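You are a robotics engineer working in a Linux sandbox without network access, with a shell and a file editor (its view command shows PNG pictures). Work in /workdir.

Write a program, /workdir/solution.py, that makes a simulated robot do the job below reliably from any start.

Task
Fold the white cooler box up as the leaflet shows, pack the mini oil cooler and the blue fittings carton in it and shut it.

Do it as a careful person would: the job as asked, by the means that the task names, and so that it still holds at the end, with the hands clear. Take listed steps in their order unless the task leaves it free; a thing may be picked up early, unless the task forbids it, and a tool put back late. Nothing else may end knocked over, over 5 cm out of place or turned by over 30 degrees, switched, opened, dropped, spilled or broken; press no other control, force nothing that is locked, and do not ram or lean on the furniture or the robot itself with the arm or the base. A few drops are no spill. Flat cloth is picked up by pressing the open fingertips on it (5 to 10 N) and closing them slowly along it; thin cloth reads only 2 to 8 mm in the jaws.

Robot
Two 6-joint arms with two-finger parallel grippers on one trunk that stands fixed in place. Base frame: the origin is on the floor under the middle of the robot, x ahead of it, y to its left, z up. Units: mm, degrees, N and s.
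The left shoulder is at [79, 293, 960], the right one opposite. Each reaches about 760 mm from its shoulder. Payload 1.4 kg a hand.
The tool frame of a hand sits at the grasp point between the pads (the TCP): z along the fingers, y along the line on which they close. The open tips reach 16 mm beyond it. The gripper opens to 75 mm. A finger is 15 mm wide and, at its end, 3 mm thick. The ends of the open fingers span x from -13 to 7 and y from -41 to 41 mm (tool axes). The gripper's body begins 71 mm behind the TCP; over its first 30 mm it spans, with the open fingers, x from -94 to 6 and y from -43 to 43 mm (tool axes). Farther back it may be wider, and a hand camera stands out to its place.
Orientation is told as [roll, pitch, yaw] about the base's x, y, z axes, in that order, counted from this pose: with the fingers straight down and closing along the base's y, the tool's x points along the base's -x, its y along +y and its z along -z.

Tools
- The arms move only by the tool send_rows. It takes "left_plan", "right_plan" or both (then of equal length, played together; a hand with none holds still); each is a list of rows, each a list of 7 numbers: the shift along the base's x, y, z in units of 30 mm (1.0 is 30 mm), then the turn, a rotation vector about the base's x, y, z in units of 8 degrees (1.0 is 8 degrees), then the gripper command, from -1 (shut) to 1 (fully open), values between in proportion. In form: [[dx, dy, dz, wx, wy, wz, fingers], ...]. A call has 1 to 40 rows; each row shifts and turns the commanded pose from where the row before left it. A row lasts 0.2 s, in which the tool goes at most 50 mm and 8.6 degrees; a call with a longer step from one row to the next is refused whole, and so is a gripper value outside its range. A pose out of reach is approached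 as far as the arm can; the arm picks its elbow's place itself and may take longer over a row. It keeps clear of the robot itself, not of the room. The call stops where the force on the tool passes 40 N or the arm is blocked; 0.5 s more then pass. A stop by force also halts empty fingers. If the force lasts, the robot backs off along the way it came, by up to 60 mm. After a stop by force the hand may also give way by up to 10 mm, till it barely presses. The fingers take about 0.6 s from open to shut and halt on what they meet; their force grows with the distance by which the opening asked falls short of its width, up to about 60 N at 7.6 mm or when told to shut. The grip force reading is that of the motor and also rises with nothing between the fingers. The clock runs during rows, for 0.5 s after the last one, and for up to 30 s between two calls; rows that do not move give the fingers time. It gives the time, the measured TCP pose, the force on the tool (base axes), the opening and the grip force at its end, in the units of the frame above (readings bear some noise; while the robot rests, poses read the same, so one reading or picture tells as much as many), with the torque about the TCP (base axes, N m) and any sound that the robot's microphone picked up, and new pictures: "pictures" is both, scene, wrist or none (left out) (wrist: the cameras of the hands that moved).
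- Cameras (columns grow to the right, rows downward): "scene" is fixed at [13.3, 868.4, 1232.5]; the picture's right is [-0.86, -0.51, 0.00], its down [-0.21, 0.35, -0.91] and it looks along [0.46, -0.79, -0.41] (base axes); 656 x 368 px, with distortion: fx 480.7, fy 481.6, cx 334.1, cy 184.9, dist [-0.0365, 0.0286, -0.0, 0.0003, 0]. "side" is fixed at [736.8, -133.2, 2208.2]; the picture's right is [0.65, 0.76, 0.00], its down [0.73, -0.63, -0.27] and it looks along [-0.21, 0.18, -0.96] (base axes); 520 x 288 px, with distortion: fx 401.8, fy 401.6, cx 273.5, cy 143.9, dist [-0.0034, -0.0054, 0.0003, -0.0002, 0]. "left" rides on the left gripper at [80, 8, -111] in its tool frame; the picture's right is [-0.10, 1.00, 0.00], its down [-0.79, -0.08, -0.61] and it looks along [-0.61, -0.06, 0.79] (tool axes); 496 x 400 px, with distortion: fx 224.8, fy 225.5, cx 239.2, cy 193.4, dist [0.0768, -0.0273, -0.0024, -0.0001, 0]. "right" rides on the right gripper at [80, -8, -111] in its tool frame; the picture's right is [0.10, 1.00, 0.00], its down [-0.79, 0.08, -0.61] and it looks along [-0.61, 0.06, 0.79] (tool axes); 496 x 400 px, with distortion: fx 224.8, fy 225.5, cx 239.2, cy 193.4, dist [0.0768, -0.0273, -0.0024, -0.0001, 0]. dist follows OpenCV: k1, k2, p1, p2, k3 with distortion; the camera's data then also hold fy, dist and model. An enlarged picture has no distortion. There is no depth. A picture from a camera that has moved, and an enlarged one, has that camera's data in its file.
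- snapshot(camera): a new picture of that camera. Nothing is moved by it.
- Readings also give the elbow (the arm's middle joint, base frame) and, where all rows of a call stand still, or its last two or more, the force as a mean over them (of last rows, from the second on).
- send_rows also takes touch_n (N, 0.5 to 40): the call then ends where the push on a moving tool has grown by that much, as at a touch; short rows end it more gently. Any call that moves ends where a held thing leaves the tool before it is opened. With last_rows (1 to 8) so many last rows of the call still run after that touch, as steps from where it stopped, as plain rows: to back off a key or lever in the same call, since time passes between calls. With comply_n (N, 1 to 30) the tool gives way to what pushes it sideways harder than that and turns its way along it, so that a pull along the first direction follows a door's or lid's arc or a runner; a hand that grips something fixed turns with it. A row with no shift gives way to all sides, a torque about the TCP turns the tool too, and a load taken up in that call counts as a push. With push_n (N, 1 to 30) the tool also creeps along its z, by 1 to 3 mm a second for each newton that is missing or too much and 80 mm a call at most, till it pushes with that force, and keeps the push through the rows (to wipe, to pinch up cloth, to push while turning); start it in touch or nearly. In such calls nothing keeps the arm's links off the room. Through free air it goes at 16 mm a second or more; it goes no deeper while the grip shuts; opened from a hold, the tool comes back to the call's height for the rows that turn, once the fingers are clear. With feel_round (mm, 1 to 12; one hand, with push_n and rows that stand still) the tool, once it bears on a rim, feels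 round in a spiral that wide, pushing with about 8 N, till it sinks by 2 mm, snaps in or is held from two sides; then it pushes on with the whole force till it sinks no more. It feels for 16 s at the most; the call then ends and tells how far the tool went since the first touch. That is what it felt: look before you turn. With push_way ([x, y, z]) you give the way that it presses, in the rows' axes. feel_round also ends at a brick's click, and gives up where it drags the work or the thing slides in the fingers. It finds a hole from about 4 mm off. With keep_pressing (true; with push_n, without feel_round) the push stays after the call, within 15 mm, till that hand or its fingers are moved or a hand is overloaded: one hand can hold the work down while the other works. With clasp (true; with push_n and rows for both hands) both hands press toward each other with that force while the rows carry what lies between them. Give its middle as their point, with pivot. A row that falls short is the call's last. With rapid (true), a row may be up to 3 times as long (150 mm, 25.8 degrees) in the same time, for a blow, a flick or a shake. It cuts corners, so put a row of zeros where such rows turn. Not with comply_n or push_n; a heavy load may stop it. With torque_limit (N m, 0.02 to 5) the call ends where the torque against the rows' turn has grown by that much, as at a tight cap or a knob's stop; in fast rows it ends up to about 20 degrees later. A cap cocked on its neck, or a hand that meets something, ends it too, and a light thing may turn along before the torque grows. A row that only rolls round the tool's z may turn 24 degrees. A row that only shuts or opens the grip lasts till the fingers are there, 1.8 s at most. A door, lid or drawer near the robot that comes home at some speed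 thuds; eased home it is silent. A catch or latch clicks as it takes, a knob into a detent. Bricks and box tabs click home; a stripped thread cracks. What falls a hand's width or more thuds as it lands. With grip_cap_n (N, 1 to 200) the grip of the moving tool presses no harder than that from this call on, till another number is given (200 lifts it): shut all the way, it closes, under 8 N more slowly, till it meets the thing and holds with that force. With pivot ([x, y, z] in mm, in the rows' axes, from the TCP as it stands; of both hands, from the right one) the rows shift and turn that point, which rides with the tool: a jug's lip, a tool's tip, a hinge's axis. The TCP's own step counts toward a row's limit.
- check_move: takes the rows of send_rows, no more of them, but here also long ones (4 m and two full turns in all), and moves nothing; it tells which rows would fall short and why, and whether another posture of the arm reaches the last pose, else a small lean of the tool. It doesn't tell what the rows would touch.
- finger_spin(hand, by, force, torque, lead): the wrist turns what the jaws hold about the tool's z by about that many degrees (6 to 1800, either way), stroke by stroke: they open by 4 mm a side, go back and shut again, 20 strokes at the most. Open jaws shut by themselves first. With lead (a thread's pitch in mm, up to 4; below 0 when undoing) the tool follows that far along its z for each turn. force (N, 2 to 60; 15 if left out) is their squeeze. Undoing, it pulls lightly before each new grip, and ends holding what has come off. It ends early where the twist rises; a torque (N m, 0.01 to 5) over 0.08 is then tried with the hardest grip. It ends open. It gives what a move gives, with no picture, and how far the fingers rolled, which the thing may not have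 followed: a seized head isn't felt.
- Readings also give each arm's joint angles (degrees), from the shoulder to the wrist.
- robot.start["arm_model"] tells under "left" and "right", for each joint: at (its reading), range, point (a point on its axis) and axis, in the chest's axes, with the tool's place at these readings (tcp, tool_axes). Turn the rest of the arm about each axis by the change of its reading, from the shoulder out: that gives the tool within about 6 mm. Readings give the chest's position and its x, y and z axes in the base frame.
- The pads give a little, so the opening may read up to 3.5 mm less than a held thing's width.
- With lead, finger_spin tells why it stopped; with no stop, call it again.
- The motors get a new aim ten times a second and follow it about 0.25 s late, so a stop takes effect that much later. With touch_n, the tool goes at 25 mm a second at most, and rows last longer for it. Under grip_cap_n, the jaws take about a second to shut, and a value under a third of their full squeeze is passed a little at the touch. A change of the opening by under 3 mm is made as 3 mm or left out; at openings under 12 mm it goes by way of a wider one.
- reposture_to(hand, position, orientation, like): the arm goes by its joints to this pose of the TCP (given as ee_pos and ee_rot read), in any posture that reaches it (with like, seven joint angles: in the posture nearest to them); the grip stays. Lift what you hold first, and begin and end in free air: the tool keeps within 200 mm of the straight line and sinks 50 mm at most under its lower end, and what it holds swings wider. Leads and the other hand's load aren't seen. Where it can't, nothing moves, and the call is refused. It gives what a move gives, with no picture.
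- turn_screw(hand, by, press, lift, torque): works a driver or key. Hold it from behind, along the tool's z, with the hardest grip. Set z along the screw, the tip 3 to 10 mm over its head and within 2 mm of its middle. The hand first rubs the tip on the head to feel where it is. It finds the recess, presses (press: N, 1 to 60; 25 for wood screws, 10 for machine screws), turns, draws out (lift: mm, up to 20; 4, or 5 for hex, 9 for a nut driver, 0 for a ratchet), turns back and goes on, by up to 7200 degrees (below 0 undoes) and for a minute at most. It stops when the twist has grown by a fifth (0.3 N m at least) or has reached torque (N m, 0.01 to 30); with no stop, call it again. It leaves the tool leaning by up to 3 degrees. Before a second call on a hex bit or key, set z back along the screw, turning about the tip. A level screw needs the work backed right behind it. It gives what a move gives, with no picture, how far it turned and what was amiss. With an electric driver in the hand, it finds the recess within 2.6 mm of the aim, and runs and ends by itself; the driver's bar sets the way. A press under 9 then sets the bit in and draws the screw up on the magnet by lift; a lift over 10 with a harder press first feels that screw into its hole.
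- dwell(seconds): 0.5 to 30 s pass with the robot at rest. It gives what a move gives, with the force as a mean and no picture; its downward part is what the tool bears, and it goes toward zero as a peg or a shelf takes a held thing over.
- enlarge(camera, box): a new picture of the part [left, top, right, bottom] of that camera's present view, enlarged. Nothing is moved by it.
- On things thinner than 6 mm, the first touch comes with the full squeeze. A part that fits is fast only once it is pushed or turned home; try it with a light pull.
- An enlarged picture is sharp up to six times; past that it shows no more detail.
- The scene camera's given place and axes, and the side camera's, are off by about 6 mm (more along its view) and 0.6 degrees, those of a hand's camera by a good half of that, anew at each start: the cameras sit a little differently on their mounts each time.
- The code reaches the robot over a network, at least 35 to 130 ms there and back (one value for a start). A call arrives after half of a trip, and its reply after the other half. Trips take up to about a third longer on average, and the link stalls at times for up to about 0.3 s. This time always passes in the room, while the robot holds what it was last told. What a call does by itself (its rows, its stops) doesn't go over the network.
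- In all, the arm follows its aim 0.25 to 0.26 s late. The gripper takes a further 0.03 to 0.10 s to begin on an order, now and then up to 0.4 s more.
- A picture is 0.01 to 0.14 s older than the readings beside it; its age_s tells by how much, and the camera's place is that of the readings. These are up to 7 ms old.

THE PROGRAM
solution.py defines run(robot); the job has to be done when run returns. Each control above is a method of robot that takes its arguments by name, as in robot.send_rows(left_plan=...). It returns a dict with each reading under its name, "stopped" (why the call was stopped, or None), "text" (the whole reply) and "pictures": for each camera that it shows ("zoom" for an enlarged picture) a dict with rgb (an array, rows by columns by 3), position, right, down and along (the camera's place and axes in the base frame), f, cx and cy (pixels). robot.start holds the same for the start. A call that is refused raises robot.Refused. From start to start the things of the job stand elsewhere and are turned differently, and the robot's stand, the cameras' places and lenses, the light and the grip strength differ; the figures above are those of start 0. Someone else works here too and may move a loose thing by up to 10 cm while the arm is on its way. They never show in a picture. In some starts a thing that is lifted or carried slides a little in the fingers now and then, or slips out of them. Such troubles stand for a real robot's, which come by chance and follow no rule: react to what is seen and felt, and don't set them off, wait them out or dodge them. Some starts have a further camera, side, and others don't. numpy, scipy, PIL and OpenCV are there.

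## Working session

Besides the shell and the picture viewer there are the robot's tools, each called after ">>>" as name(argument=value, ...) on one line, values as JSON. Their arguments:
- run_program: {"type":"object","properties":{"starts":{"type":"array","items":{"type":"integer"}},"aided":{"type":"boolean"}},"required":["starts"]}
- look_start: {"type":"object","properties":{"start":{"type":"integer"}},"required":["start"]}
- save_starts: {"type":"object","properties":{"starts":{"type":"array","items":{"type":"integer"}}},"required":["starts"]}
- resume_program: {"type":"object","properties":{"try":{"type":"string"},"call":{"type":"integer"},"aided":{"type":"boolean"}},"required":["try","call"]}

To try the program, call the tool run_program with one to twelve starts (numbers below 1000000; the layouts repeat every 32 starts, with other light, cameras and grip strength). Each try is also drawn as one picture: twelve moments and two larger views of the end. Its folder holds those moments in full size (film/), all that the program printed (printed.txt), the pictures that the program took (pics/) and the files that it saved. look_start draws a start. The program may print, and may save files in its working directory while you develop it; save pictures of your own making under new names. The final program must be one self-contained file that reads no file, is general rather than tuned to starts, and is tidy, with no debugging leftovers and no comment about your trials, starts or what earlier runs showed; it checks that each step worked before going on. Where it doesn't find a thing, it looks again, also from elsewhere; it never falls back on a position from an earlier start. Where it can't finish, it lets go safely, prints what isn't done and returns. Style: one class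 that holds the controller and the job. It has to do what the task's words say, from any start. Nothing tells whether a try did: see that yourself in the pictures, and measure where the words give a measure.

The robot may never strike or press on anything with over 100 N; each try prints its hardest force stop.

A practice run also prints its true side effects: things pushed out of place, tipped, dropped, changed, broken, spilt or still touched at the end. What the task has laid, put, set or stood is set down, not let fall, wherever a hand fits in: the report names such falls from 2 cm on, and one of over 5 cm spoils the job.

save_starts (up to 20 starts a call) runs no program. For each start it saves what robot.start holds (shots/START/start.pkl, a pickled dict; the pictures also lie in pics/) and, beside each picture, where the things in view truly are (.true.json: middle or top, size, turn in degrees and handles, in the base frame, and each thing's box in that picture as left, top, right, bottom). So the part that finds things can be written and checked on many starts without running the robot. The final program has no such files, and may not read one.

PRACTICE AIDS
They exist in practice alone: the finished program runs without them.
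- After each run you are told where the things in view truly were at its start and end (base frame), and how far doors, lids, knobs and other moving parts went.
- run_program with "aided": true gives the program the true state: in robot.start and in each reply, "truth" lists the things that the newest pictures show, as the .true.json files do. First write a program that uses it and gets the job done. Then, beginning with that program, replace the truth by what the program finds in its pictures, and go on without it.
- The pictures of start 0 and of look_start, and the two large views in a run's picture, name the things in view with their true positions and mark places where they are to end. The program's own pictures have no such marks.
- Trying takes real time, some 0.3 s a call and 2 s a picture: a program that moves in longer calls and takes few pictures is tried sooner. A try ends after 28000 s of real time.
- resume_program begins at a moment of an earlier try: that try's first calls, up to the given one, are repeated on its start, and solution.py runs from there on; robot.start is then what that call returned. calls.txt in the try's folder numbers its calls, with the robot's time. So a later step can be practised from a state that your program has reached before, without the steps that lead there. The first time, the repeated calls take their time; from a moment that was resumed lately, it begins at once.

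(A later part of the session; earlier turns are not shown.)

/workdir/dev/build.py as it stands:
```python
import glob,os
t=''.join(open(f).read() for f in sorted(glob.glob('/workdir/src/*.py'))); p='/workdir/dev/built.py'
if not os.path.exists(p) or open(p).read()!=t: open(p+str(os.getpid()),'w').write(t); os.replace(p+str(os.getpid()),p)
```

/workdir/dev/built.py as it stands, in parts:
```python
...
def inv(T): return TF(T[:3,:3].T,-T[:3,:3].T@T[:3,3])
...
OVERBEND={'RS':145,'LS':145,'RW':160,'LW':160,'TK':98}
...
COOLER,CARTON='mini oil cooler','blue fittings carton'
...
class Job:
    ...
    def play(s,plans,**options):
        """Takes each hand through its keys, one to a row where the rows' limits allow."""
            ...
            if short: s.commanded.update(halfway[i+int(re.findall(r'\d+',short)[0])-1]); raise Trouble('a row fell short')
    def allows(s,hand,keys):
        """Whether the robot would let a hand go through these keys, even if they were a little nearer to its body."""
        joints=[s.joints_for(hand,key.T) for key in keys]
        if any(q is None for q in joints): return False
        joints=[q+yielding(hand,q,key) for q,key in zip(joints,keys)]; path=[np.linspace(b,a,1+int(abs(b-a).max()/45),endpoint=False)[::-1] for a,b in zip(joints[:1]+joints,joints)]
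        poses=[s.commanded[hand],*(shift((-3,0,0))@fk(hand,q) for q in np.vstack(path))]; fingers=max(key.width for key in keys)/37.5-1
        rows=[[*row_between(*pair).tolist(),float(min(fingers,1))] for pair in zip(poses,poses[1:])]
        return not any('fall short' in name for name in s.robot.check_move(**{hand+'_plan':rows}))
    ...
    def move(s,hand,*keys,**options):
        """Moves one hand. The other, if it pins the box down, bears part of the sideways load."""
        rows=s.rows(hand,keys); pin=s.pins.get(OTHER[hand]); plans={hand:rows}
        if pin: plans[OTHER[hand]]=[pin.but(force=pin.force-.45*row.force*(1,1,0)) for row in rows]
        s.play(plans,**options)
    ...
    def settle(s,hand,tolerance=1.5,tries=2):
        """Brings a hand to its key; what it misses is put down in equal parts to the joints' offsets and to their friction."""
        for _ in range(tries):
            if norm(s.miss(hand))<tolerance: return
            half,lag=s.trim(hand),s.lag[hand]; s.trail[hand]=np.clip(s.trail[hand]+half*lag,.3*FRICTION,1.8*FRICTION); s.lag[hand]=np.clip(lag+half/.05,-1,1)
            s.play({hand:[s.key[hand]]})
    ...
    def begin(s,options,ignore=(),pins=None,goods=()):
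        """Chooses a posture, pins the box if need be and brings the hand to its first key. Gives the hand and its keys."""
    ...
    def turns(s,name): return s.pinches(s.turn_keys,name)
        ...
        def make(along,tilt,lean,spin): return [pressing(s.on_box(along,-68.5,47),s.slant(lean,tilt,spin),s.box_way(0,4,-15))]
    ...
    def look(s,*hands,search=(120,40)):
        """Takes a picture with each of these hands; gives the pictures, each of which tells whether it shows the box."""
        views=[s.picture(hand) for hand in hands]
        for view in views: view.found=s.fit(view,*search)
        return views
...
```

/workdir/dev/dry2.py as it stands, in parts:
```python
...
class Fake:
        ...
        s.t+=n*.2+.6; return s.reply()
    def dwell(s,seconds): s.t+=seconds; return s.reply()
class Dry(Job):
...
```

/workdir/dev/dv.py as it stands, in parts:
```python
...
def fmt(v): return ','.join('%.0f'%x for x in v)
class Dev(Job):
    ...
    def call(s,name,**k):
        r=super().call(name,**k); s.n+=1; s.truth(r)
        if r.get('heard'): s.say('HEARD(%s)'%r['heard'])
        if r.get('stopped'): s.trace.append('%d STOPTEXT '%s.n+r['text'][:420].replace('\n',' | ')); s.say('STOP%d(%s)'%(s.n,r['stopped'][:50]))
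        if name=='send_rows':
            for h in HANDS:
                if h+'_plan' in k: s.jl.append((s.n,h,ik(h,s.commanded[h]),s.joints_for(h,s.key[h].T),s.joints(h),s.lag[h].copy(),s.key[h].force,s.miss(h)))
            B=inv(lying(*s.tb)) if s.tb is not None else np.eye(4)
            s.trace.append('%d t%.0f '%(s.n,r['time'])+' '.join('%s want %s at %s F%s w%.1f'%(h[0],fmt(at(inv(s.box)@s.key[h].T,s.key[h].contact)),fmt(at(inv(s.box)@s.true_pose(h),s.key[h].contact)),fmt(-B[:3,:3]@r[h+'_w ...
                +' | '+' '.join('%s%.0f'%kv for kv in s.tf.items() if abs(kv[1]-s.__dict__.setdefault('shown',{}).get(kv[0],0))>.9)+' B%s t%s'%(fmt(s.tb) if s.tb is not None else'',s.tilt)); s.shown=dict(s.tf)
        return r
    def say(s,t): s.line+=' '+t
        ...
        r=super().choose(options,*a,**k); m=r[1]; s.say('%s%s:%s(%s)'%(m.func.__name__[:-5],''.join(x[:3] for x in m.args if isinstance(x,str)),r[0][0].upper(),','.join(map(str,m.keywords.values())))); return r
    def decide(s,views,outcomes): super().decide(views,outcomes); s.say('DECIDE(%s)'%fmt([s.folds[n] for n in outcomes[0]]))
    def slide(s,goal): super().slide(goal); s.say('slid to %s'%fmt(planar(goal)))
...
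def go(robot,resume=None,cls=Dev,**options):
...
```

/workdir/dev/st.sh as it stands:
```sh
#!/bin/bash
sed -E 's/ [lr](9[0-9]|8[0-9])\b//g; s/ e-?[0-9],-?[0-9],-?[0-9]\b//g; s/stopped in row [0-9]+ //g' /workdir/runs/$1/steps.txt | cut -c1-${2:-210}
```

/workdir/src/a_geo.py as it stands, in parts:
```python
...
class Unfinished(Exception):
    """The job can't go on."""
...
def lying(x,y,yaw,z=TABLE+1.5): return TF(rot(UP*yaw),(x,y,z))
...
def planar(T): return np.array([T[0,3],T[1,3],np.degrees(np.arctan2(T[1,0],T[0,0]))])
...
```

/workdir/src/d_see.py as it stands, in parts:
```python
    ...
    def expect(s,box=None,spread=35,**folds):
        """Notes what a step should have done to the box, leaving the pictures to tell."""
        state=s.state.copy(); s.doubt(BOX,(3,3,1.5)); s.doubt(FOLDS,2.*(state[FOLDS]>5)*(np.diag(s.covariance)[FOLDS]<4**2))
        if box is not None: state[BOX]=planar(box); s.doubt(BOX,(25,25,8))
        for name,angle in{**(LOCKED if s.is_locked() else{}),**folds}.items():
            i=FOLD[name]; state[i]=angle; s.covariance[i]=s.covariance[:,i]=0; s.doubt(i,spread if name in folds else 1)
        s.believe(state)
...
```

View /tmp/vw.png

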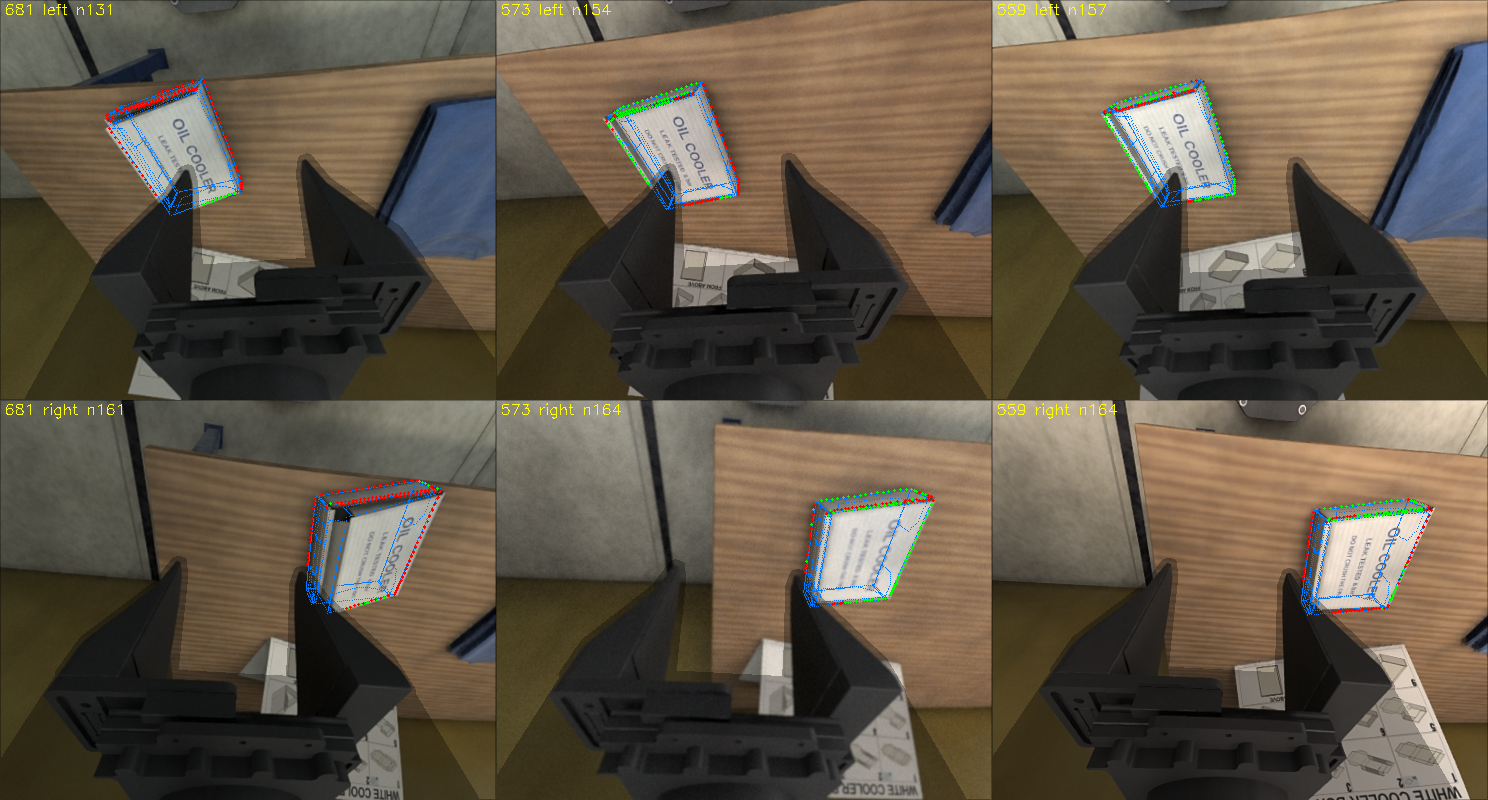

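```bash
cd /workdir; python3 dev/build.py; cat > dev/e8.py <<'E'
from dv import *
class X(Dev):
    cap=40
    def turn(s,name):
        hand,keys=s.begin(*s.turns(name)); over=OVERBEND[name]; s.expect(**{name:.64*over-7}); s.move(hand,keys[1]); s.move(hand,*keys[2:5],grip_cap_n=50)
        s.move(hand,keys[5],grip_cap_n=50 if over<150 else 14); s.call('dwell',seconds=6)
        rows=s.rows(hand,keys[6:])
        for i in range(0,len(rows),2):
            s.play({hand:rows[i:i+2]},grip_cap_n=s.cap); s.trace.append('## %s g%.0f %s'%(s.trace[-1],s.last[hand+'_grip_force'],fmt(planar(inv(lying(*s.tb))@lying(*s.tg[CARTON][[0,1,3]])))))
        raise Unfinished('x')
E
cat > solution.py <<'E'
import sys; sys.path.insert(0,'/workdir/dev')
from e8 import *
def run(robot): go(robot,resume=['075'],cls=X,stop=1400,rescue=False)
E
```

```text
(no output)
```

>>> resume_program(try="075_start1", call=377, aided=true)

```text
start 1: the program ran to its end; ended at 640 s after 17 calls; force stops 0; side effects: none; picture: runs/076_start1/film.png
truly, at the start (base frame, mm): white cooler box middle [459.0, 56.0, 741.0], turned 17.0 degrees; mini oil cooler middle [700.0, -159.0, 753.0], turned -178.0 degrees; white cooler box inside top [459.0, 58.0, 743.0], turned 17.0 degrees; blue fittings carton middle [406.0, -182.0, 753.0], turned -140.0 degrees; white cooler box left back ear middle [323.0, 113.0, 741.0], turned to 0.0 degrees (shut 90.0, open 0.0); white cooler box left lid wing middle [307.0, 205.0, 741.0], turned to 0.0 degrees (shut 90.0, open 0.0); white cooler box left side middle [350.0, 24.0, 741.0], turned to 0.0 degrees (shut 90.0, open 0.0); white cooler box back wall middle [432.0, 147.0, 741.0], turned to -0.0 degrees (shut 90.0, open 0.0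); white cooler box left front ear middle [378.0, -69.0, 741.0], turned to -0.0 degrees (shut 90.0, open 0.0); white cooler box lid middle [407.0, 232.0, 741.0], turned to 0.0 degrees (shut 90.0, open 0.0); white cooler box lid flap middle [383.0, 313.0, 741.0], turned to 0.0 degrees (shut 90.0, open 0.0); white cooler box inner wall middle [501.0, -83.0, 741.0], turned to 0.0 degrees (shut 90.0, open 0.0); white cooler box wall top middle [494.0, -59.0, 741.0], turned to -0.0 degrees (shut 90.0, open 0.0); white cooler box front wall middle [486.0, -34.0, 741.0], turned to -0.0 degrees (shut 90.0, open 0.0); white cooler box right back ear middle [542.0, 178.0, 741.0], turned to 0.0 degrees (shut 90.0, open 0.0); white cooler box right lid wing middle [506.0, 264.0, 741.0], turned to 0.0 degrees (shut 90.0, open 0.0)
truly, at the end (base frame, mm): white cooler box middle [511.0, 75.0, 741.0], turned 53.0 degrees; mini oil cooler middle [491.0, 88.0, 756.0], turned -127.0 degrees; white cooler box inside top [509.0, 76.0, 743.0], turned 53.0 degrees; blue fittings carton middle [520.0, 41.0, 756.0], turned -128.0 degrees; white cooler box right lid wing middle [414.0, 255.0, 758.0], turned to 95.6 degrees (shut 90.0, open 0.0); white cooler box lid middle [364.0, 186.0, 742.0], turned to -0.3 degrees (shut 90.0, open 0.0); white cooler box lid flap middle [297.0, 237.0, 742.0], turned to 0.5 degrees (shut 90.0, open 0.0); white cooler box right back ear middle [494.0, 171.0, 765.0], turned to 83.4 degrees (shut 90.0, open 0.0); white cooler box back wall middle [436.0, 132.0, 742.0], turned to 0.2 degrees (shut 90.0, open 0.0); white cooler box left lid wing middle [300.0, 104.0, 742.0], turned to 0.3 degrees (shut 90.0, open 0.0); white cooler box left back ear middle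 [415.0, 64.0, 764.0], turned to 86.9 degrees (shut 90.0, open 0.0); white cooler box right side middle [566.0, 149.0, 764.0], turned to 88.5 degrees (shut 90.0, open 0.0); white cooler box left side middle [455.0, 2.0, 764.0], turned to 88.7 degrees (shut 90.0, open 0.0); white cooler box right front ear middle [604.0, 85.0, 765.0], turned to 89.8 degrees (shut 90.0, open 0.0); white cooler box inner wall middle [562.0, 36.0, 766.0], turned to 101.1 degrees (shut 90.0, open 0.0); white cooler box wall top middle [565.0, 34.0, 787.0], turned to 77.7 degrees (shut 90.0, open 0.0)
truly, parts that move: white cooler box left back ear turns from 90 (shut) to 0 (open) degrees: 0 at the start, -12 to 151.2 on the way, 86.9 at the end; white cooler box left lid wing turns from 90 (shut) to 0 (open) degrees: 0 at the start, 0 to 0.3 on the way, 0.3 at the end; white cooler box left side turns from 90 (shut) to 0 (open) degrees: 0 at the start, 0 to 141.7 on the way, 88.7 at the end; white cooler box back wall turns from 90 (shut) to 0 (open) degrees: -0 at the start, -2.2 to 6.3 on the way, 0.2 at the end; white cooler box left front ear turns from 90 (shut) to 0 (open) degrees: -0 at the start, -11.7 to 151.5 on the way, 89.6 at the end; white cooler box lid turns from 90 (shut) to 0 (open) degrees: 0 at the start, -0.8 to 3.2 on the way, -0.3 at the end; white cooler box lid flap turns from 90 (shut) to 0 (open) degrees: 0 at the start, 0 to 0.5 on the way, 0.5 at the end; white cooler box inner wall turns from 90 (shut) to 0 (open) degrees: 0 at the start, 0 to 108.8 on the way, 101.1 at the end
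,-46 turnRW:L(0,12,-1,28) l93 l94 UNFINISHED Unfinished('x') t640 real 53
```

```bash
cd /workdir; ls runs | tail -2; dev/st.sh $(ls runs | tail -1) | cut -c1-200
```

```text
075_start7
076_start1
387 t634 l want 73,195,12 at 71,192,15 F1,2,-10 w2.2 | RW140 B511,75,53 t0 g53 -22,-27,179
388 t635 l want 76,195,14 at 75,192,19 F2,2,-5 w2.2 | RW129 B511,75,52 t0 g53 -22,-28,180
389 t636 l want 80,195,15 at 80,192,23 F2,0,-7 w2.2 | RW117 B511,75,52 t0 g53 -22,-28,180
390 t637 l want 83,195,17 at 85,192,25 F2,-0,-8 w2.2 | RW105 B511,75,52 t0 g53 -22,-28,180
391 t638 l want 85,195,19 at 84,198,15 F1,-1,0 w11.9 | RW99 B511,75,53 t0 g0 -22,-28,179
392 t639 l want 83,195,33 at 83,195,35 F-1,0,-0 w20.2 | RW96 B511,75,53 t0 g0 -22,-28,179
393 t640 l want 81,195,48 at 82,194,51 F-1,-0,0 w20.2 |  B511,75,53 t0 g0 -22,-28,179
 >365,30,-55 >428,-20,-46 turnRW:L(0,12,-1,28) UNFINISHED Unfinished('x')
```

```bash
cd /workdir; cat > dev/e8.py <<'E'
from dv import *
class X(Dev):
    def turn(s,name):
        hand,keys=s.begin(*s.turns(name)); over=OVERBEND[name]; s.expect(**{name:.64*over-7})
        for cap in(40,40,14,14,14):
            s.move(hand,keys[1]); s.move(hand,*keys[2:5],grip_cap_n=50)
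            s.move(hand,keys[5],grip_cap_n=50 if over<150 else 14); s.call('dwell',seconds=6)
            if cap==40: s.move(hand,*keys[6:],grip_cap_n=40)
            else: s.move(hand,*keys[6:8],grip_cap_n=14); s.move(hand,*keys[8:],grip_cap_n=200)
            s.trace.append('## %s g%.0f %s'%(s.trace[-1],s.last[hand+'_grip_force'],fmt(planar(inv(lying(*s.tb))@lying(*s.tg[CARTON][[0,1,3]])))))
            s.look(hand); make=partial(s.turn_keys,name,along=0,tilt=12,spin=-1,skew=28); keys=make(); s.move(hand,keys[0]); s.settle(hand)
        raise Unfinished('x')
E
```

```text
(no output)
```

>>> resume_program(try="075_start1", call=377, aided=true)

```text
start 1: the program ran to its end; ended at 718 s after 52 calls; force stops 0; side effects: none; picture: runs/077_start1/film.png
truly, at the start (base frame, mm): white cooler box middle [459.0, 56.0, 741.0], turned 17.0 degrees; mini oil cooler middle [700.0, -159.0, 753.0], turned -178.0 degrees; white cooler box inside top [459.0, 58.0, 743.0], turned 17.0 degrees; blue fittings carton middle [406.0, -182.0, 753.0], turned -140.0 degrees; white cooler box left back ear middle [323.0, 113.0, 741.0], turned to 0.0 degrees (shut 90.0, open 0.0); white cooler box left lid wing middle [307.0, 205.0, 741.0], turned to 0.0 degrees (shut 90.0, open 0.0); white cooler box left side middle [350.0, 24.0, 741.0], turned to 0.0 degrees (shut 90.0, open 0.0); white cooler box back wall middle [432.0, 147.0, 741.0], turned to -0.0 degrees (shut 90.0, open 0.0); white cooler box left front ear middle [378.0, -69.0, 741.0], turned to -0.0 degrees (shut 90.0, open 0.0); white cooler box lid middle [407.0, 232.0, 741.0], turned to 0.0 degrees (shut 90.0, open 0.0); white cooler box lid flap middle [383.0, 313.0, 741.0],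 turned to 0.0 degrees (shut 90.0, open 0.0); white cooler box inner wall middle [501.0, -83.0, 741.0], turned to 0.0 degrees (shut 90.0, open 0.0); white cooler box wall top middle [494.0, -59.0, 741.0], turned to -0.0 degrees (shut 90.0, open 0.0); white cooler box front wall middle [486.0, -34.0, 741.0], turned to -0.0 degrees (shut 90.0, open 0.0); white cooler box right back ear middle [542.0, 178.0, 741.0], turned to 0.0 degrees (shut 90.0, open 0.0); white cooler box right lid wing middle [506.0, 264.0, 741.0], turned to 0.0 degrees (shut 90.0, open 0.0)
truly, at the end (base frame, mm): white cooler box middle [501.0, 68.0, 741.0], turned 50.0 degrees; mini oil cooler middle [483.0, 82.0, 756.0], turned -129.0 degrees; white cooler box inside top [499.0, 69.0, 743.0], turned 50.0 degrees; blue fittings carton middle [510.0, 34.0, 756.0], turned -130.0 degrees; white cooler box right lid wing middle [413.0, 253.0, 758.0], turned to 95.7 degrees (shut 90.0, open 0.0); white cooler box lid middle [360.0, 185.0, 741.0], turned to -0.0 degrees (shut 90.0, open 0.0); white cooler box lid flap middle [295.0, 240.0, 742.0], turned to 0.6 degrees (shut 90.0, open 0.0); white cooler box right back ear middle [489.0, 165.0, 765.0], turned to 83.4 degrees (shut 90.0, open 0.0); white cooler box back wall middle [428.0, 128.0, 741.0], turned to 0.0 degrees (shut 90.0, open 0.0); white cooler box left lid wing middle [291.0, 108.0, 742.0], turned to 0.3 degrees (shut 90.0, open 0.0); white cooler box left back ear middle [404.0, 61.0, 765.0], turned to 86.8 degrees (shut 90.0, open 0.0); white cooler box right side middle [560.0, 139.0, 764.0], turned to 88.5 degrees (shut 90.0, open 0.0); white cooler box left side middle [442.0, -3.0, 764.0], turned to 88.6 degrees (shut 90.0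, open 0.0); white cooler box right front ear middle [594.0, 73.0, 765.0], turned to 89.7 degrees (shut 90.0, open 0.0); white cooler box inner wall middle [550.0, 26.0, 766.0], turned to 101.1 degrees (shut 90.0, open 0.0); white cooler box wall top middle [553.0, 24.0, 787.0], turned to 77.8 degrees (shut 90.0, open 0.0)
truly, parts that move: white cooler box left back ear turns from 90 (shut) to 0 (open) degrees: 0 at the start, 0 to 86.9 on the way, 86.8 at the end; white cooler box left lid wing turns from 90 (shut) to 0 (open) degrees: 0 at the start, 0 to 0.3 on the way, 0.3 at the end; white cooler box left side turns from 90 (shut) to 0 (open) degrees: 0 at the start, 0 to 88.7 on the way, 88.6 at the end; white cooler box back wall turns from 90 (shut) to 0 (open) degrees: -0 at the start, -0.1 to 0.7 on the way, 0 at the end; white cooler box left front ear turns from 90 (shut) to 0 (open) degrees: -0 at the start, -0 to -0 on the way, -0 at the end; white cooler box lid turns from 90 (shut) to 0 (open) degrees: 0 at the start, -0.9 to 0.1 on the way, -0 at the end; white cooler box lid flap turns from 90 (shut) to 0 (open) degrees: 0 at the start, 0 to 0.6 on the way, 0.6 at the end; white cooler box inner wall turns from 90 (shut) to 0 (open) degrees: 0 at the start, 0 to 101.1 on the way, 101.1 at the end
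1,28) l92 l95 l92 l58 l51 l92 l92 UNFINISHED Unfinished('x') t718 real 182
```

```bash
cd /workdir; cut -c1-150 runs/077_start1/trace.txt | sed -E 's/ r want [^F]*F[^ ]* w[0-9.]*//' | tail -48
```

```text
378 t616 l want 118,195,71 at 118,194,71 F2,-1,0 w22.0 |  B506,76,54 t0
380 t617 l want 118,195,26 at 117,196,25 F-2,1,-1 w22.0 |  B506,76,54 t0
382 t619 l want 118,195,25 at 117,196,25 F0,0,-0 w22.0 |  B506,76,54 t0
383 t620 l want 107,195,9 at 107,196,10 F-1,0,-0 w22.0 |  B506,76,54 t0
384 t624 l want 73,195,13 at 73,191,16 F2,1,-5 w2.2 | RW138 B512,75,53 t0
385 t626 l want 70,195,8 at 65,193,3 F2,-1,-26 w6.5 | RW162 B512,75,53 t0
387 t636 l want 81,195,48 at 82,195,50 F0,-1,1 w20.2 | RW96 B512,76,53 t0
## 387 t636 l want 81,195,48 at 82,195,50 F0,-1,1 w20.2 | RW96 B512,76,53 t0 g0 -22,-28,179
389 t638 l want 76,195,42 at 77,197,43 F0,-1,-0 w23.0 |  B512,76,53 t0
390 t639 l want 76,195,42 at 76,195,40 F-0,0,0 w23.0 |  B512,76,53 t0
391 t640 l want 76,195,42 at 76,195,42 F-1,1,2 w23.0 |  B512,76,53 t0
392 t641 l want 78,195,22 at 77,196,22 F-0,1,-1 w23.0 |  B512,76,53 t0
393 t644 l want 70,195,15 at 68,195,14 F-1,-0,-3 w2.2 | RW137 B508,72,52 t0
394 t646 l want 67,195,10 at 61,197,4 F2,-1,-24 w6.5 | RW157 B508,72,52 t0
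396 t656 l want 80,195,53 at 82,193,54 F-0,-0,1 w20.2 | RW96 B509,73,52 t0
## 396 t656 l want 80,195,53 at 82,193,54 F-0,-0,1 w20.2 | RW96 B509,73,52 t0 g0 -21,-28,180
398 t658 l want 76,195,42 at 76,195,42 F-0,-1,-1 w23.0 |  B509,73,52 t0
399 t659 l want 78,195,22 at 78,196,22 F1,1,-0 w23.0 |  B509,73,52 t0
400 t662 l want 70,195,15 at 69,194,14 F-0,1,-2 w2.2 | RW137 B508,72,52 t0
401 t664 l want 67,195,10 at 63,197,4 F2,-0,-26 w6.5 | RW157 B508,72,52 t0
403 t673 l want 84,195,23 at 83,196,20 F0,-0,-1 w2.5 | LID-1 RW98 B507,72,52 t0
404 t675 l want 80,195,53 at 82,193,55 F-1,0,1 w20.2 | RW96 B507,72,52 t0
## 404 t675 l want 80,195,53 at 82,193,55 F-1,0,1 w20.2 | RW96 B507,72,52 t0 g0 -21,-29,180
406 t676 l want 76,195,42 at 76,197,43 F-1,-1,-1 w20.2 |  B507,72,52 t0
407 t677 l want 76,195,42 at 74,198,39 F2,-1,-0 w20.2 |  B507,72,52 t0
408 t678 l want 76,195,42 at 78,191,45 F0,-1,0 w20.2 |  B507,72,52 t0
409 t679 l want 78,195,22 at 78,195,23 F1,-0,-1 w20.2 |  B507,72,52 t0
410 t682 l want 70,195,15 at 70,194,15 F-1,-0,-4 w2.2 | RW137 B506,71,51 t0
411 t684 l want 67,195,10 at 62,195,4 F1,-0,-23 w6.5 | RW158 B506,71,51 t0
413 t693 l want 84,195,23 at 85,194,21 F2,-1,-2 w2.5 | RW98 B506,72,51 t0
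414 t694 l want 80,195,53 at 83,192,57 F-0,-1,1 w20.2 | RW96 B506,72,51 t0
## 414 t694 l want 80,195,53 at 83,192,57 F-0,-1,1 w20.2 | RW96 B506,72,51 t0 g0 -21,-28,180
416 t696 l want 76,195,42 at 80,193,45 F0,-0,-1 w23.0 |  B506,72,51 t0
417 t697 l want 76,195,42 at 76,196,40 F0,0,-1 w23.0 |  B506,72,51 t0
418 t698 l want 76,195,42 at 75,195,41 F1,-1,1 w23.0 |  B506,72,51 t0
419 t699 l want 78,195,22 at 76,197,22 F0,-0,-1 w23.0 |  B506,72,51 t0
420 t702 l want 70,195,15 at 68,195,15 F2,-1,-5 w2.2 | RW137 B501,68,50 t0
421 t704 l want 67,195,10 at 61,197,4 F1,-1,-24 w6.5 | RW158 B501,68,50 t0
423 t713 l want 84,195,23 at 82,196,22 F2,-1,-2 w2.9 | RW98 B501,68,50 t0
424 t714 l want 80,195,53 at 84,192,56 F0,-0,0 w20.5 | RW96 B501,68,50 t0
## 424 t714 l want 80,195,53 at 84,192,56 F0,-0,0 w20.5 | RW96 B501,68,50 t0 g0 -20,-29,180
426 t716 l want 76,195,42 at 78,197,43 F-0,-0,-1 w20.5 |  B501,68,50 t0
427 t717 l want 76,195,42 at 75,196,40 F-1,-1,-1 w20.5 |  B501,68,50 t0
428 t718 l want 76,195,42 at 77,195,42 F-1,1,1 w20.5 |  B501,68,50 t0
##  >365,30,-55 >428,-20,-46 turnRW:L(0,12,-1,28) l92 l95 l92 l58 l51 l92 l92 UNFINISHED Unfinished('x')
```

```bash
cd /workdir; python3 - <<'E'
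import sys; sys.path.insert(0,'dev'); from ed import *
sub('dev/dv.py',("    def decide(s,views","    def allows(s,hand,keys):\n        ok=super().allows(hand,keys)\n        if not ok: s.say('NOTALLOWED')\n        return ok\n    def decide(s,views"),
("        if r.get('heard')","        for key,text in r.items():\n            if 'out of reach' in key: s.say('SHORT%d(%s)'%(s.n,text[:90]))\n        if r.get('heard')"))
sub('dev/dry2.py',("    def dwell(s,seconds)","    def check_move(s,**k): assert len(next(iter(k.values())))<=40; return {}\n    def dwell(s,seconds)"))
E
cat > solution.py <<'E'
import sys; sys.path.insert(0,'/workdir/dev')
from dv import *
def run(robot): go(robot,stop=1500,rescue=False)
E
OMP_NUM_THREADS=1 timeout 500 python3 dev/dry2.py 3 7 2>&1 | cut -c1-900
```

```text
3: >(380, 215, -105) >(365, 150, -90) slide nipLS:L0 turnLS:L2 >(380, 215, -105) carry:L0 nipRS:L0 turnRS:L2 >(352, 35, 9) shiftmi:R0 shiftbl:R0 carry:R3 earRF:R2 earLF:R4 earLB:R0 earRB:L0 nipWT:R2 hoistWT:R4 roll:R1 shiftmi:R0 shiftbl:R0 >(528, 70, 54) carry:L1 nipRW:L0 turnRW:L7 nipLW:L0 turnLW:L1 nipTK:L3 turnTK:L5 >(410, 50, 10) carry:R0 liftTK:L2 push:L0 tuck:R1 stop:L0 | 285 calls 118 pics sim 667 cpu 79
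7: >(355, 75, -50) >(365, 150, -90) slide nipLS:L0 turnLS:L2 >(380, 215, -105) carry:L0 nipRS:L0 turnRS:L2 >(352, 35, 9) shiftmi:R4 shiftbl:R0 shiftbl:R4 carry:R3 earRF:R2 earLF:R4 earLB:R0 earRB:L0 nipWT:R2 hoistWT:R4 roll:R1 shiftmi:R4 shiftbl:R4 >(528, 70, 54) carry:L1 nipRW:L0 turnRW:L6 nipLW:L0 turnLW:L1 nipTK:L3 turnTK:L3 >(410, 50, 10) carry:R0 liftTK:L2 push:L0 tuck:R1 stop:L0 | 296 calls 121 pics sim 685 cpu 97
```

>>> run_program(starts=[3,6,8,9], aided=true)

```text
start 3: the program ran to its end; ended at 687 s after 423 calls; force stops 0; side effects: none; picture: runs/078_start3/film.png
truly, at the start (base frame, mm): white cooler box middle [465.0, 88.0, 741.0], turned -75.0 degrees; mini oil cooler middle [471.0, -151.0, 753.0], turned 165.0 degrees; white cooler box inside top [466.0, 88.0, 743.0], turned -75.0 degrees; blue fittings carton middle [305.0, -159.0, 753.0], turned -102.0 degrees; white cooler box left front ear middle [341.0, 172.0, 741.0], turned to -0.0 degrees (shut 90.0, open 0.0); white cooler box inner wall middle [324.0, 49.0, 741.0], turned to 0.0 degrees (shut 90.0, open 0.0); white cooler box wall top middle [349.0, 56.0, 741.0], turned to -0.0 degrees (shut 90.0, open 0.0); white cooler box front wall middle [374.0, 63.0, 741.0], turned to -0.0 degrees (shut 90.0, open 0.0); white cooler box left side middle [434.0, 198.0, 741.0], turned to 0.0 degrees (shut 90.0, open 0.0); white cooler box right front ear middle [402.0, -48.0, 741.0], turned to -0.0 degrees (shut 90.0, open 0.0); white cooler box left back ear middle [525.0, 222.0, 741.0], turned to 0.0 degrees (shut 90.0, open 0.0); white cooler box right side middle [495.0, -22.0, 741.0], turned to 0.0 degrees (shut 90.0, open 0.0); white cooler box back wall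 middle [555.0, 113.0, 741.0], turned to -0.0 degrees (shut 90.0, open 0.0); white cooler box right back ear middle [585.0, 3.0, 741.0], turned to 0.0 degrees (shut 90.0, open 0.0); white cooler box left lid wing middle [616.0, 237.0, 741.0], turned to 0.0 degrees (shut 90.0, open 0.0); white cooler box lid middle [641.0, 136.0, 741.0], turned to 0.0 degrees (shut 90.0, open 0.0)
truly, at the end (base frame, mm): white cooler box middle [352.0, 29.0, 741.0], turned 8.0 degrees; mini oil cooler middle [497.0, -225.0, 753.0], turned 178.0 degrees; white cooler box inside top [351.0, 31.0, 743.0], turned 8.0 degrees; blue fittings carton middle [320.0, -242.0, 753.0], turned 177.0 degrees; white cooler box left side middle [256.0, 16.0, 763.0], turned to 76.0 degrees (shut 90.0, open 0.0); white cooler box left back ear middle [271.0, 89.0, 769.0], turned to 86.3 degrees (shut 90.0, open 0.0); white cooler box left front ear middle [293.0, -49.0, 770.0], turned to 87.3 degrees (shut 90.0, open 0.0); white cooler box back wall middle [339.0, 123.0, 742.0], turned to 0.0 degrees (shut 90.0, open 0.0); white cooler box inner wall middle [367.0, -81.0, 790.0], turned to 16.1 degrees (shut 90.0, open 0.0); white cooler box front wall middle [364.0, -62.0, 752.0], turned to 26.6 degrees (shut 90.0, open 0.0); white cooler box lid flap middle [315.0, 295.0, 742.0], turned to 0.3 degrees (shut 90.0, open 0.0); white cooler box wall top middle [367.0, -82.0, 765.0], turned to 51.8 degrees (shut 90.0, open 0.0); white cooler box left lid wing middle [224.0, 200.0, 742.0], turned to 0.2 degrees (shut 90.0, open 0.0); white cooler box right lid wing middle [429.0, 228.0, 742.0], turned to 0.2 degrees (shut 90.0, open 0.0); white cooler box right back ear middle [410.0, 108.0, 766.0],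 turned to 85.4 degrees (shut 90.0, open 0.0); white cooler box lid middle [327.0, 211.0, 742.0], turned to -0.0 degrees (shut 90.0, open 0.0)
truly, parts that move: white cooler box left front ear turns from 90 (shut) to 0 (open) degrees: -0 at the start, -11 to 151.3 on the way, 87.3 at the end; white cooler box inner wall turns from 90 (shut) to 0 (open) degrees: 0 at the start, 0 to 38.4 on the way, 16.1 at the end; white cooler box wall top turns from 90 (shut) to 0 (open) degrees: -0 at the start, -0 to 92.6 on the way, 51.8 at the end; white cooler box front wall turns from 90 (shut) to 0 (open) degrees: -0 at the start, -0.3 to 92 on the way, 26.6 at the end; white cooler box left side turns from 90 (shut) to 0 (open) degrees: 0 at the start, 0 to 141.4 on the way, 76 at the end; white cooler box right front ear turns from 90 (shut) to 0 (open) degrees: -0 at the start, -14.6 to 151.6 on the way, 87.3 at the end; white cooler box left back ear turns from 90 (shut) to 0 (open) degrees: 0 at the start, -11.3 to 151.1 on the way, 86.3 at the end; white cooler box right side turns from 90 (shut) to 0 (open) degrees: 0 at the start, -0.1 to 143.2 on the way, 84.5 at the end
 UNFINISHED Unfinished('lock the front wall') t687 real 1135

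start 6: the program ran to its end; ended at 829 s after 552 calls; force stops 0; side effects: none; picture: runs/078_start6/film.png
truly, at the start (base frame, mm): white cooler box middle [446.0, 154.0, 741.0], turned -60.0 degrees; mini oil cooler middle [528.0, -81.0, 753.0], turned -8.0 degrees; white cooler box inside top [447.0, 155.0, 743.0], turned -60.0 degrees; blue fittings carton middle [380.0, -93.0, 753.0], turned 128.0 degrees; white cooler box front wall middle [364.0, 107.0, 741.0], turned to -0.0 degrees (shut 90.0, open 0.0); white cooler box left front ear middle [305.0, 204.0, 741.0], turned to -0.0 degrees (shut 90.0, open 0.0); white cooler box wall top middle [342.0, 94.0, 741.0], turned to -0.0 degrees (shut 90.0, open 0.0); white cooler box left side middle [388.0, 253.0, 741.0], turned to 0.0 degrees (shut 90.0, open 0.0); white cooler box inner wall middle [320.0, 81.0, 741.0], turned to 0.0 degrees (shut 90.0, open 0.0); white cooler box left back ear middle [469.0, 300.0, 741.0], turned to 0.0 degrees (shut 90.0, open 0.0); white cooler box back wall middle [527.0, 202.0, 741.0], turned to -0.0 degrees (shut 90.0, open 0.0); white cooler box right front ear middle [420.0, 7.0, 741.0], turned to -0.0 degrees (shut 90.0, open 0.0); white cooler box right side middle [503.0, 55.0, 741.0], turned to 0.0 degrees (shut 90.0, open 0.0); white cooler box right back ear middle [584.0, 103.0, 741.0], turned to 0.0 degrees (shut 90.0, open 0.0); white cooler box lid middle [604.0, 246.0, 741.0], turned to -0.0 degrees (shut 90.0, open 0.0); white cooler box left lid wing middle [554.0, 338.0, 741.0], turned to 0.0 degrees (shut 90.0, open 0.0)
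truly, at the end (base frame, mm): white cooler box middle [402.0, 45.0, 741.0], turned 9.0 degrees; mini oil cooler middle [395.0, 69.0, 756.0], turned 10.0 degrees; white cooler box inside top [402.0, 47.0, 743.0], turned 9.0 degrees; blue fittings carton middle [384.0, 14.0, 756.0], turned -171.0 degrees; white cooler box left back ear middle [326.0, 102.0, 764.0], turned to 89.6 degrees (shut 90.0, open 0.0); white cooler box back wall middle [391.0, 117.0, 764.0], turned to 87.4 degrees (shut 90.0, open 0.0); white cooler box lid middle [401.0, 52.0, 783.0], turned to 95.4 degrees (shut 90.0, open 0.0); white cooler box left lid wing middle [317.0, 36.0, 766.0], turned to 93.7 degrees (shut 90.0, open 0.0); white cooler box left side middle [312.0, 31.0, 764.0], turned to 89.7 degrees (shut 90.0, open 0.0); white cooler box right back ear middle [457.0, 123.0, 764.0], turned to 89.6 degrees (shut 90.0, open 0.0); white cooler box left front ear middle [351.0, -33.0, 764.0], turned to 89.6 degrees (shut 90.0, open 0.0); white cooler box wall top middle [413.0, -23.0, 787.0], turned to 81.5 degrees (shut 90.0, open 0.0); white cooler box front wall middle [413.0, -26.0, 764.0], turned to 89.4 degrees (shut 90.0, open 0.0); white cooler box inner wall middle [412.0, -19.0, 765.0], turned to 97.5 degrees (shut 90.0, open 0.0); white cooler box right lid wing middle [486.0, 63.0, 766.0], turned to 93.3 degrees (shut 90.0, open 0.0); white cooler box lid flap middle [412.0, -15.0, 762.0], turned to 84.2 degrees (shut 90.0, open 0.0)
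truly, parts that move: white cooler box front wall turns from 90 (shut) to 0 (open) degrees: -0 at the start, -0.3 to 92.2 on the way, 89.4 at the end; white cooler box left front ear turns from 90 (shut) to 0 (open) degrees: -0 at the start, -14.3 to 151.5 on the way, 89.6 at the end; white cooler box wall top turns from 90 (shut) to 0 (open) degrees: -0 at the start, -0 to 97.9 on the way, 81.5 at the end; white cooler box left side turns from 90 (shut) to 0 (open) degrees: 0 at the start, 0 to 143 on the way, 89.7 at the end; white cooler box inner wall turns from 90 (shut) to 0 (open) degrees: 0 at the start, 0 to 103.9 on the way, 97.5 at the end; white cooler box left back ear turns from 90 (shut) to 0 (open) degrees: 0 at the start, -14.6 to 151.5 on the way, 89.6 at the end; white cooler box back wall turns from 90 (shut) to 0 (open) degrees: -0 at the start, -2.1 to 90.6 on the way, 87.4 at the end; white cooler box right front ear turns from 90 (shut) to 0 (open) degrees: -0 at the start, -12.7 to 151.6 on the way, 89.6 at the end
 DONE t824 real 1354

start 8: the program ran to its end; ended at 812 s after 530 calls; force stops 0; side effects: none; picture: runs/078_start8/film.png
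truly, at the start (base frame, mm): white cooler box middle [404.0, 26.0, 741.0], turned -110.0 degrees; mini oil cooler middle [570.0, -300.0, 753.0], turned -175.0 degrees; white cooler box inside top [406.0, 26.0, 743.0], turned -110.0 degrees; blue fittings carton middle [412.0, -202.0, 753.0], turned 175.0 degrees; white cooler box front wall middle [316.0, 59.0, 741.0], turned to -0.0 degrees (shut 90.0, open 0.0); white cooler box wall top middle [292.0, 67.0, 741.0], turned to -0.0 degrees (shut 90.0, open 0.0); white cooler box inner wall middle [268.0, 76.0, 741.0], turned to 0.0 degrees (shut 90.0, open 0.0); white cooler box left front ear middle [353.0, 166.0, 741.0], turned to -0.0 degrees (shut 90.0, open 0.0); white cooler box right front ear middle [274.0, -48.0, 741.0], turned to -0.0 degrees (shut 90.0, open 0.0); white cooler box left side middle [444.0, 133.0, 741.0], turned to 0.0 degrees (shut 90.0, open 0.0); white cooler box right side middle [365.0, -81.0, 741.0], turned to 0.0 degrees (shut 90.0, open 0.0); white cooler box back wall middle [493.0, -6.0, 741.0], turned to -0.0 degrees (shut 90.0, open 0.0); white cooler box left back ear middle [532.0, 101.0, 741.0], turned to 0.0 degrees (shut 90.0, open 0.0); white cooler box right back ear middle [453.0, -113.0, 741.0], turned to 0.0 degrees (shut 90.0, open 0.0); white cooler box lid middle [577.0, -37.0, 741.0], turned to 0.0 degrees (shut 90.0, open 0.0); white cooler box left lid wing middle [615.0, 60.0, 741.0], turned to 0.0 degrees (shut 90.0, open 0.0)
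truly, at the end (base frame, mm): white cooler box middle [360.0, 33.0, 741.0], turned 11.0 degrees; mini oil cooler middle [570.0, -300.0, 753.0], turned -175.0 degrees; white cooler box inside top [359.0, 35.0, 743.0], turned 11.0 degrees; blue fittings carton middle [412.0, -202.0, 753.0], turned 175.0 degrees; white cooler box inner wall middle [381.0, -74.0, 780.0], turned to 67.6 degrees (shut 90.0, open 0.0); white cooler box left back ear middle [278.0, 88.0, 767.0], turned to 86.9 degrees (shut 90.0, open 0.0); white cooler box right back ear middle [413.0, 115.0, 767.0], turned to 86.4 degrees (shut 90.0, open 0.0); white cooler box left front ear middle [309.0, -51.0, 767.0], turned to 81.3 degrees (shut 90.0, open 0.0); white cooler box lid middle [324.0, 213.0, 742.0], turned to -0.0 degrees (shut 90.0, open 0.0); white cooler box back wall middle [341.0, 126.0, 742.0], turned to 0.0 degrees (shut 90.0, open 0.0); white cooler box wall top middle [382.0, -81.0, 758.0], turned to 30.6 degrees (shut 90.0, open 0.0); white cooler box left lid wing middle [221.0, 195.0, 742.0], turned to 0.2 degrees (shut 90.0, open 0.0); white cooler box front wall middle [378.0, -58.0, 748.0], turned to 17.6 degrees (shut 90.0, open 0.0); white cooler box lid flap middle [307.0, 296.0, 742.0], turned to 0.2 degrees (shut 90.0, open 0.0); white cooler box right lid wing middle [425.0, 236.0, 742.0], turned to 0.1 degrees (shut 90.0, open 0.0); white cooler box left side middle [267.0, 15.0, 764.0], turned to 82.8 degrees (shut 90.0, open 0.0)
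truly, parts that move: white cooler box front wall turns from 90 (shut) to 0 (open) degrees: -0 at the start, -0.3 to 92 on the way, 17.6 at the end; white cooler box wall top turns from 90 (shut) to 0 (open) degrees: -0 at the start, -0 to 60.8 on the way, 30.6 at the end; white cooler box inner wall turns from 90 (shut) to 0 (open) degrees: 0 at the start, 0 to 121.7 on the way, 67.6 at the end; white cooler box left front ear turns from 90 (shut) to 0 (open) degrees: -0 at the start, -10.4 to 151.2 on the way, 81.3 at the end; white cooler box right front ear turns from 90 (shut) to 0 (open) degrees: -0 at the start, -12.9 to 151 on the way, 87.3 at the end; white cooler box left side turns from 90 (shut) to 0 (open) degrees: 0 at the start, -0.1 to 141.1 on the way, 82.8 at the end; white cooler box right side turns from 90 (shut) to 0 (open) degrees: 0 at the start, 0 to 142.3 on the way, 83.9 at the end; white cooler box back wall turns from 90 (shut) to 0 (open) degrees: -0 at the start, -1.1 to 1.4 on the way, 0 at the end
 UNFINISHED Unfinished('lock the front wall') t808 real 1396

start 9: the program ran to its end; ended at 940 s after 624 calls; force stops 1, the hardest at 40 N; side effects: none; picture: runs/078_start9/film.png
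truly, at the start (base frame, mm): white cooler box middle [516.0, 170.0, 741.0], turned 23.0 degrees; mini oil cooler middle [491.0, -57.0, 753.0], turned 168.0 degrees; white cooler box inside top [515.0, 172.0, 743.0], turned 23.0 degrees; blue fittings carton middle [334.0, -89.0, 753.0], turned 156.0 degrees; white cooler box left lid wing middle [347.0, 300.0, 741.0], turned to 0.0 degrees (shut 90.0, open 0.0); white cooler box left back ear middle [374.0, 211.0, 741.0], turned to 0.0 degrees (shut 90.0, open 0.0); white cooler box lid middle [444.0, 339.0, 741.0], turned to 0.0 degrees (shut 90.0, open 0.0); white cooler box back wall middle [479.0, 257.0, 741.0], turned to -0.0 degrees (shut 90.0, open 0.0); white cooler box left side middle [411.0, 125.0, 741.0], turned to 0.0 degrees (shut 90.0, open 0.0); white cooler box lid flap middle [411.0, 416.0, 741.0], turned to 0.0 degrees (shut 90.0, open 0.0); white cooler box right lid wing middle [538.0, 382.0, 741.0], turned to 0.0 degrees (shut 90.0, open 0.0); white cooler box right back ear middle [584.0, 301.0, 741.0], turned to 0.0 degrees (shut 90.0, open 0.0); white cooler box left front ear middle [449.0, 36.0, 741.0], turned to -0.0 degrees (shut 90.0, open 0.0); white cooler box front wall middle [553.0, 83.0, 741.0], turned to -0.0 degrees (shut 90.0, open 0.0); white cooler box right side middle [621.0, 215.0, 741.0], turned to 0.0 degrees (shut 90.0, open 0.0); white cooler box wall top middle [563.0, 60.0, 741.0], turned to -0.0 degrees (shut 90.0, open 0.0)
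truly, at the end (base frame, mm): white cooler box middle [411.0, 52.0, 741.0], turned 11.0 degrees; mini oil cooler middle [406.0, 79.0, 756.0], turned -170.0 degrees; white cooler box inside top [411.0, 54.0, 743.0], turned 11.0 degrees; blue fittings carton middle [394.0, 24.0, 756.0], turned -169.0 degrees; white cooler box left back ear middle [334.0, 107.0, 764.0], turned to 89.8 degrees (shut 90.0, open 0.0); white cooler box back wall middle [398.0, 124.0, 764.0], turned to 87.4 degrees (shut 90.0, open 0.0); white cooler box lid middle [410.0, 59.0, 783.0], turned to 95.4 degrees (shut 90.0, open 0.0); white cooler box left lid wing middle [326.0, 41.0, 766.0], turned to 92.9 degrees (shut 90.0, open 0.0); white cooler box left side middle [321.0, 35.0, 764.0], turned to 89.7 degrees (shut 90.0, open 0.0); white cooler box right back ear middle [464.0, 132.0, 764.0], turned to 89.8 degrees (shut 90.0, open 0.0); white cooler box left front ear middle [362.0, -27.0, 764.0], turned to 89.6 degrees (shut 90.0, open 0.0); white cooler box wall top middle [424.0, -15.0, 787.0], turned to 79.9 degrees (shut 90.0, open 0.0); white cooler box front wall middle [425.0, -18.0, 764.0], turned to 89.5 degrees (shut 90.0, open 0.0); white cooler box inner wall middle [423.0, -12.0, 766.0], turned to 100.1 degrees (shut 90.0, open 0.0); white cooler box right lid wing middle [495.0, 73.0, 766.0], turned to 93.8 degrees (shut 90.0, open 0.0); white cooler box lid flap middle [423.0, -7.0, 762.0], turned to 83.1 degrees (shut 90.0, open 0.0)
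truly, parts that move: white cooler box left lid wing turns from 90 (shut) to 0 (open) degrees: 0 at the start, -0.1 to 160 on the way, 92.9 at the end; white cooler box left back ear turns from 90 (shut) to 0 (open) degrees: 0 at the start, -10 to 151.9 on the way, 89.8 at the end; white cooler box lid turns from 90 (shut) to 0 (open) degrees: 0 at the start, -0.1 to 95.4 on the way, 95.4 at the end; white cooler box back wall turns from 90 (shut) to 0 (open) degrees: -0 at the start, -0.9 to 90.6 on the way, 87.4 at the end; white cooler box left side turns from 90 (shut) to 0 (open) degrees: 0 at the start, -0.1 to 140.8 on the way, 89.7 at the end; white cooler box lid flap turns from 90 (shut) to 0 (open) degrees: 0 at the start, 0 to 105 on the way, 83.1 at the end; white cooler box right lid wing turns from 90 (shut) to 0 (open) degrees: 0 at the start, 0 to 161.4 on the way, 93.8 at the end; white cooler box right back ear turns from 90 (shut) to 0 (open) degrees: 0 at the start, -13.3 to 149.3 on the way, 89.8 at the end
 DONE t936 real 1556
```

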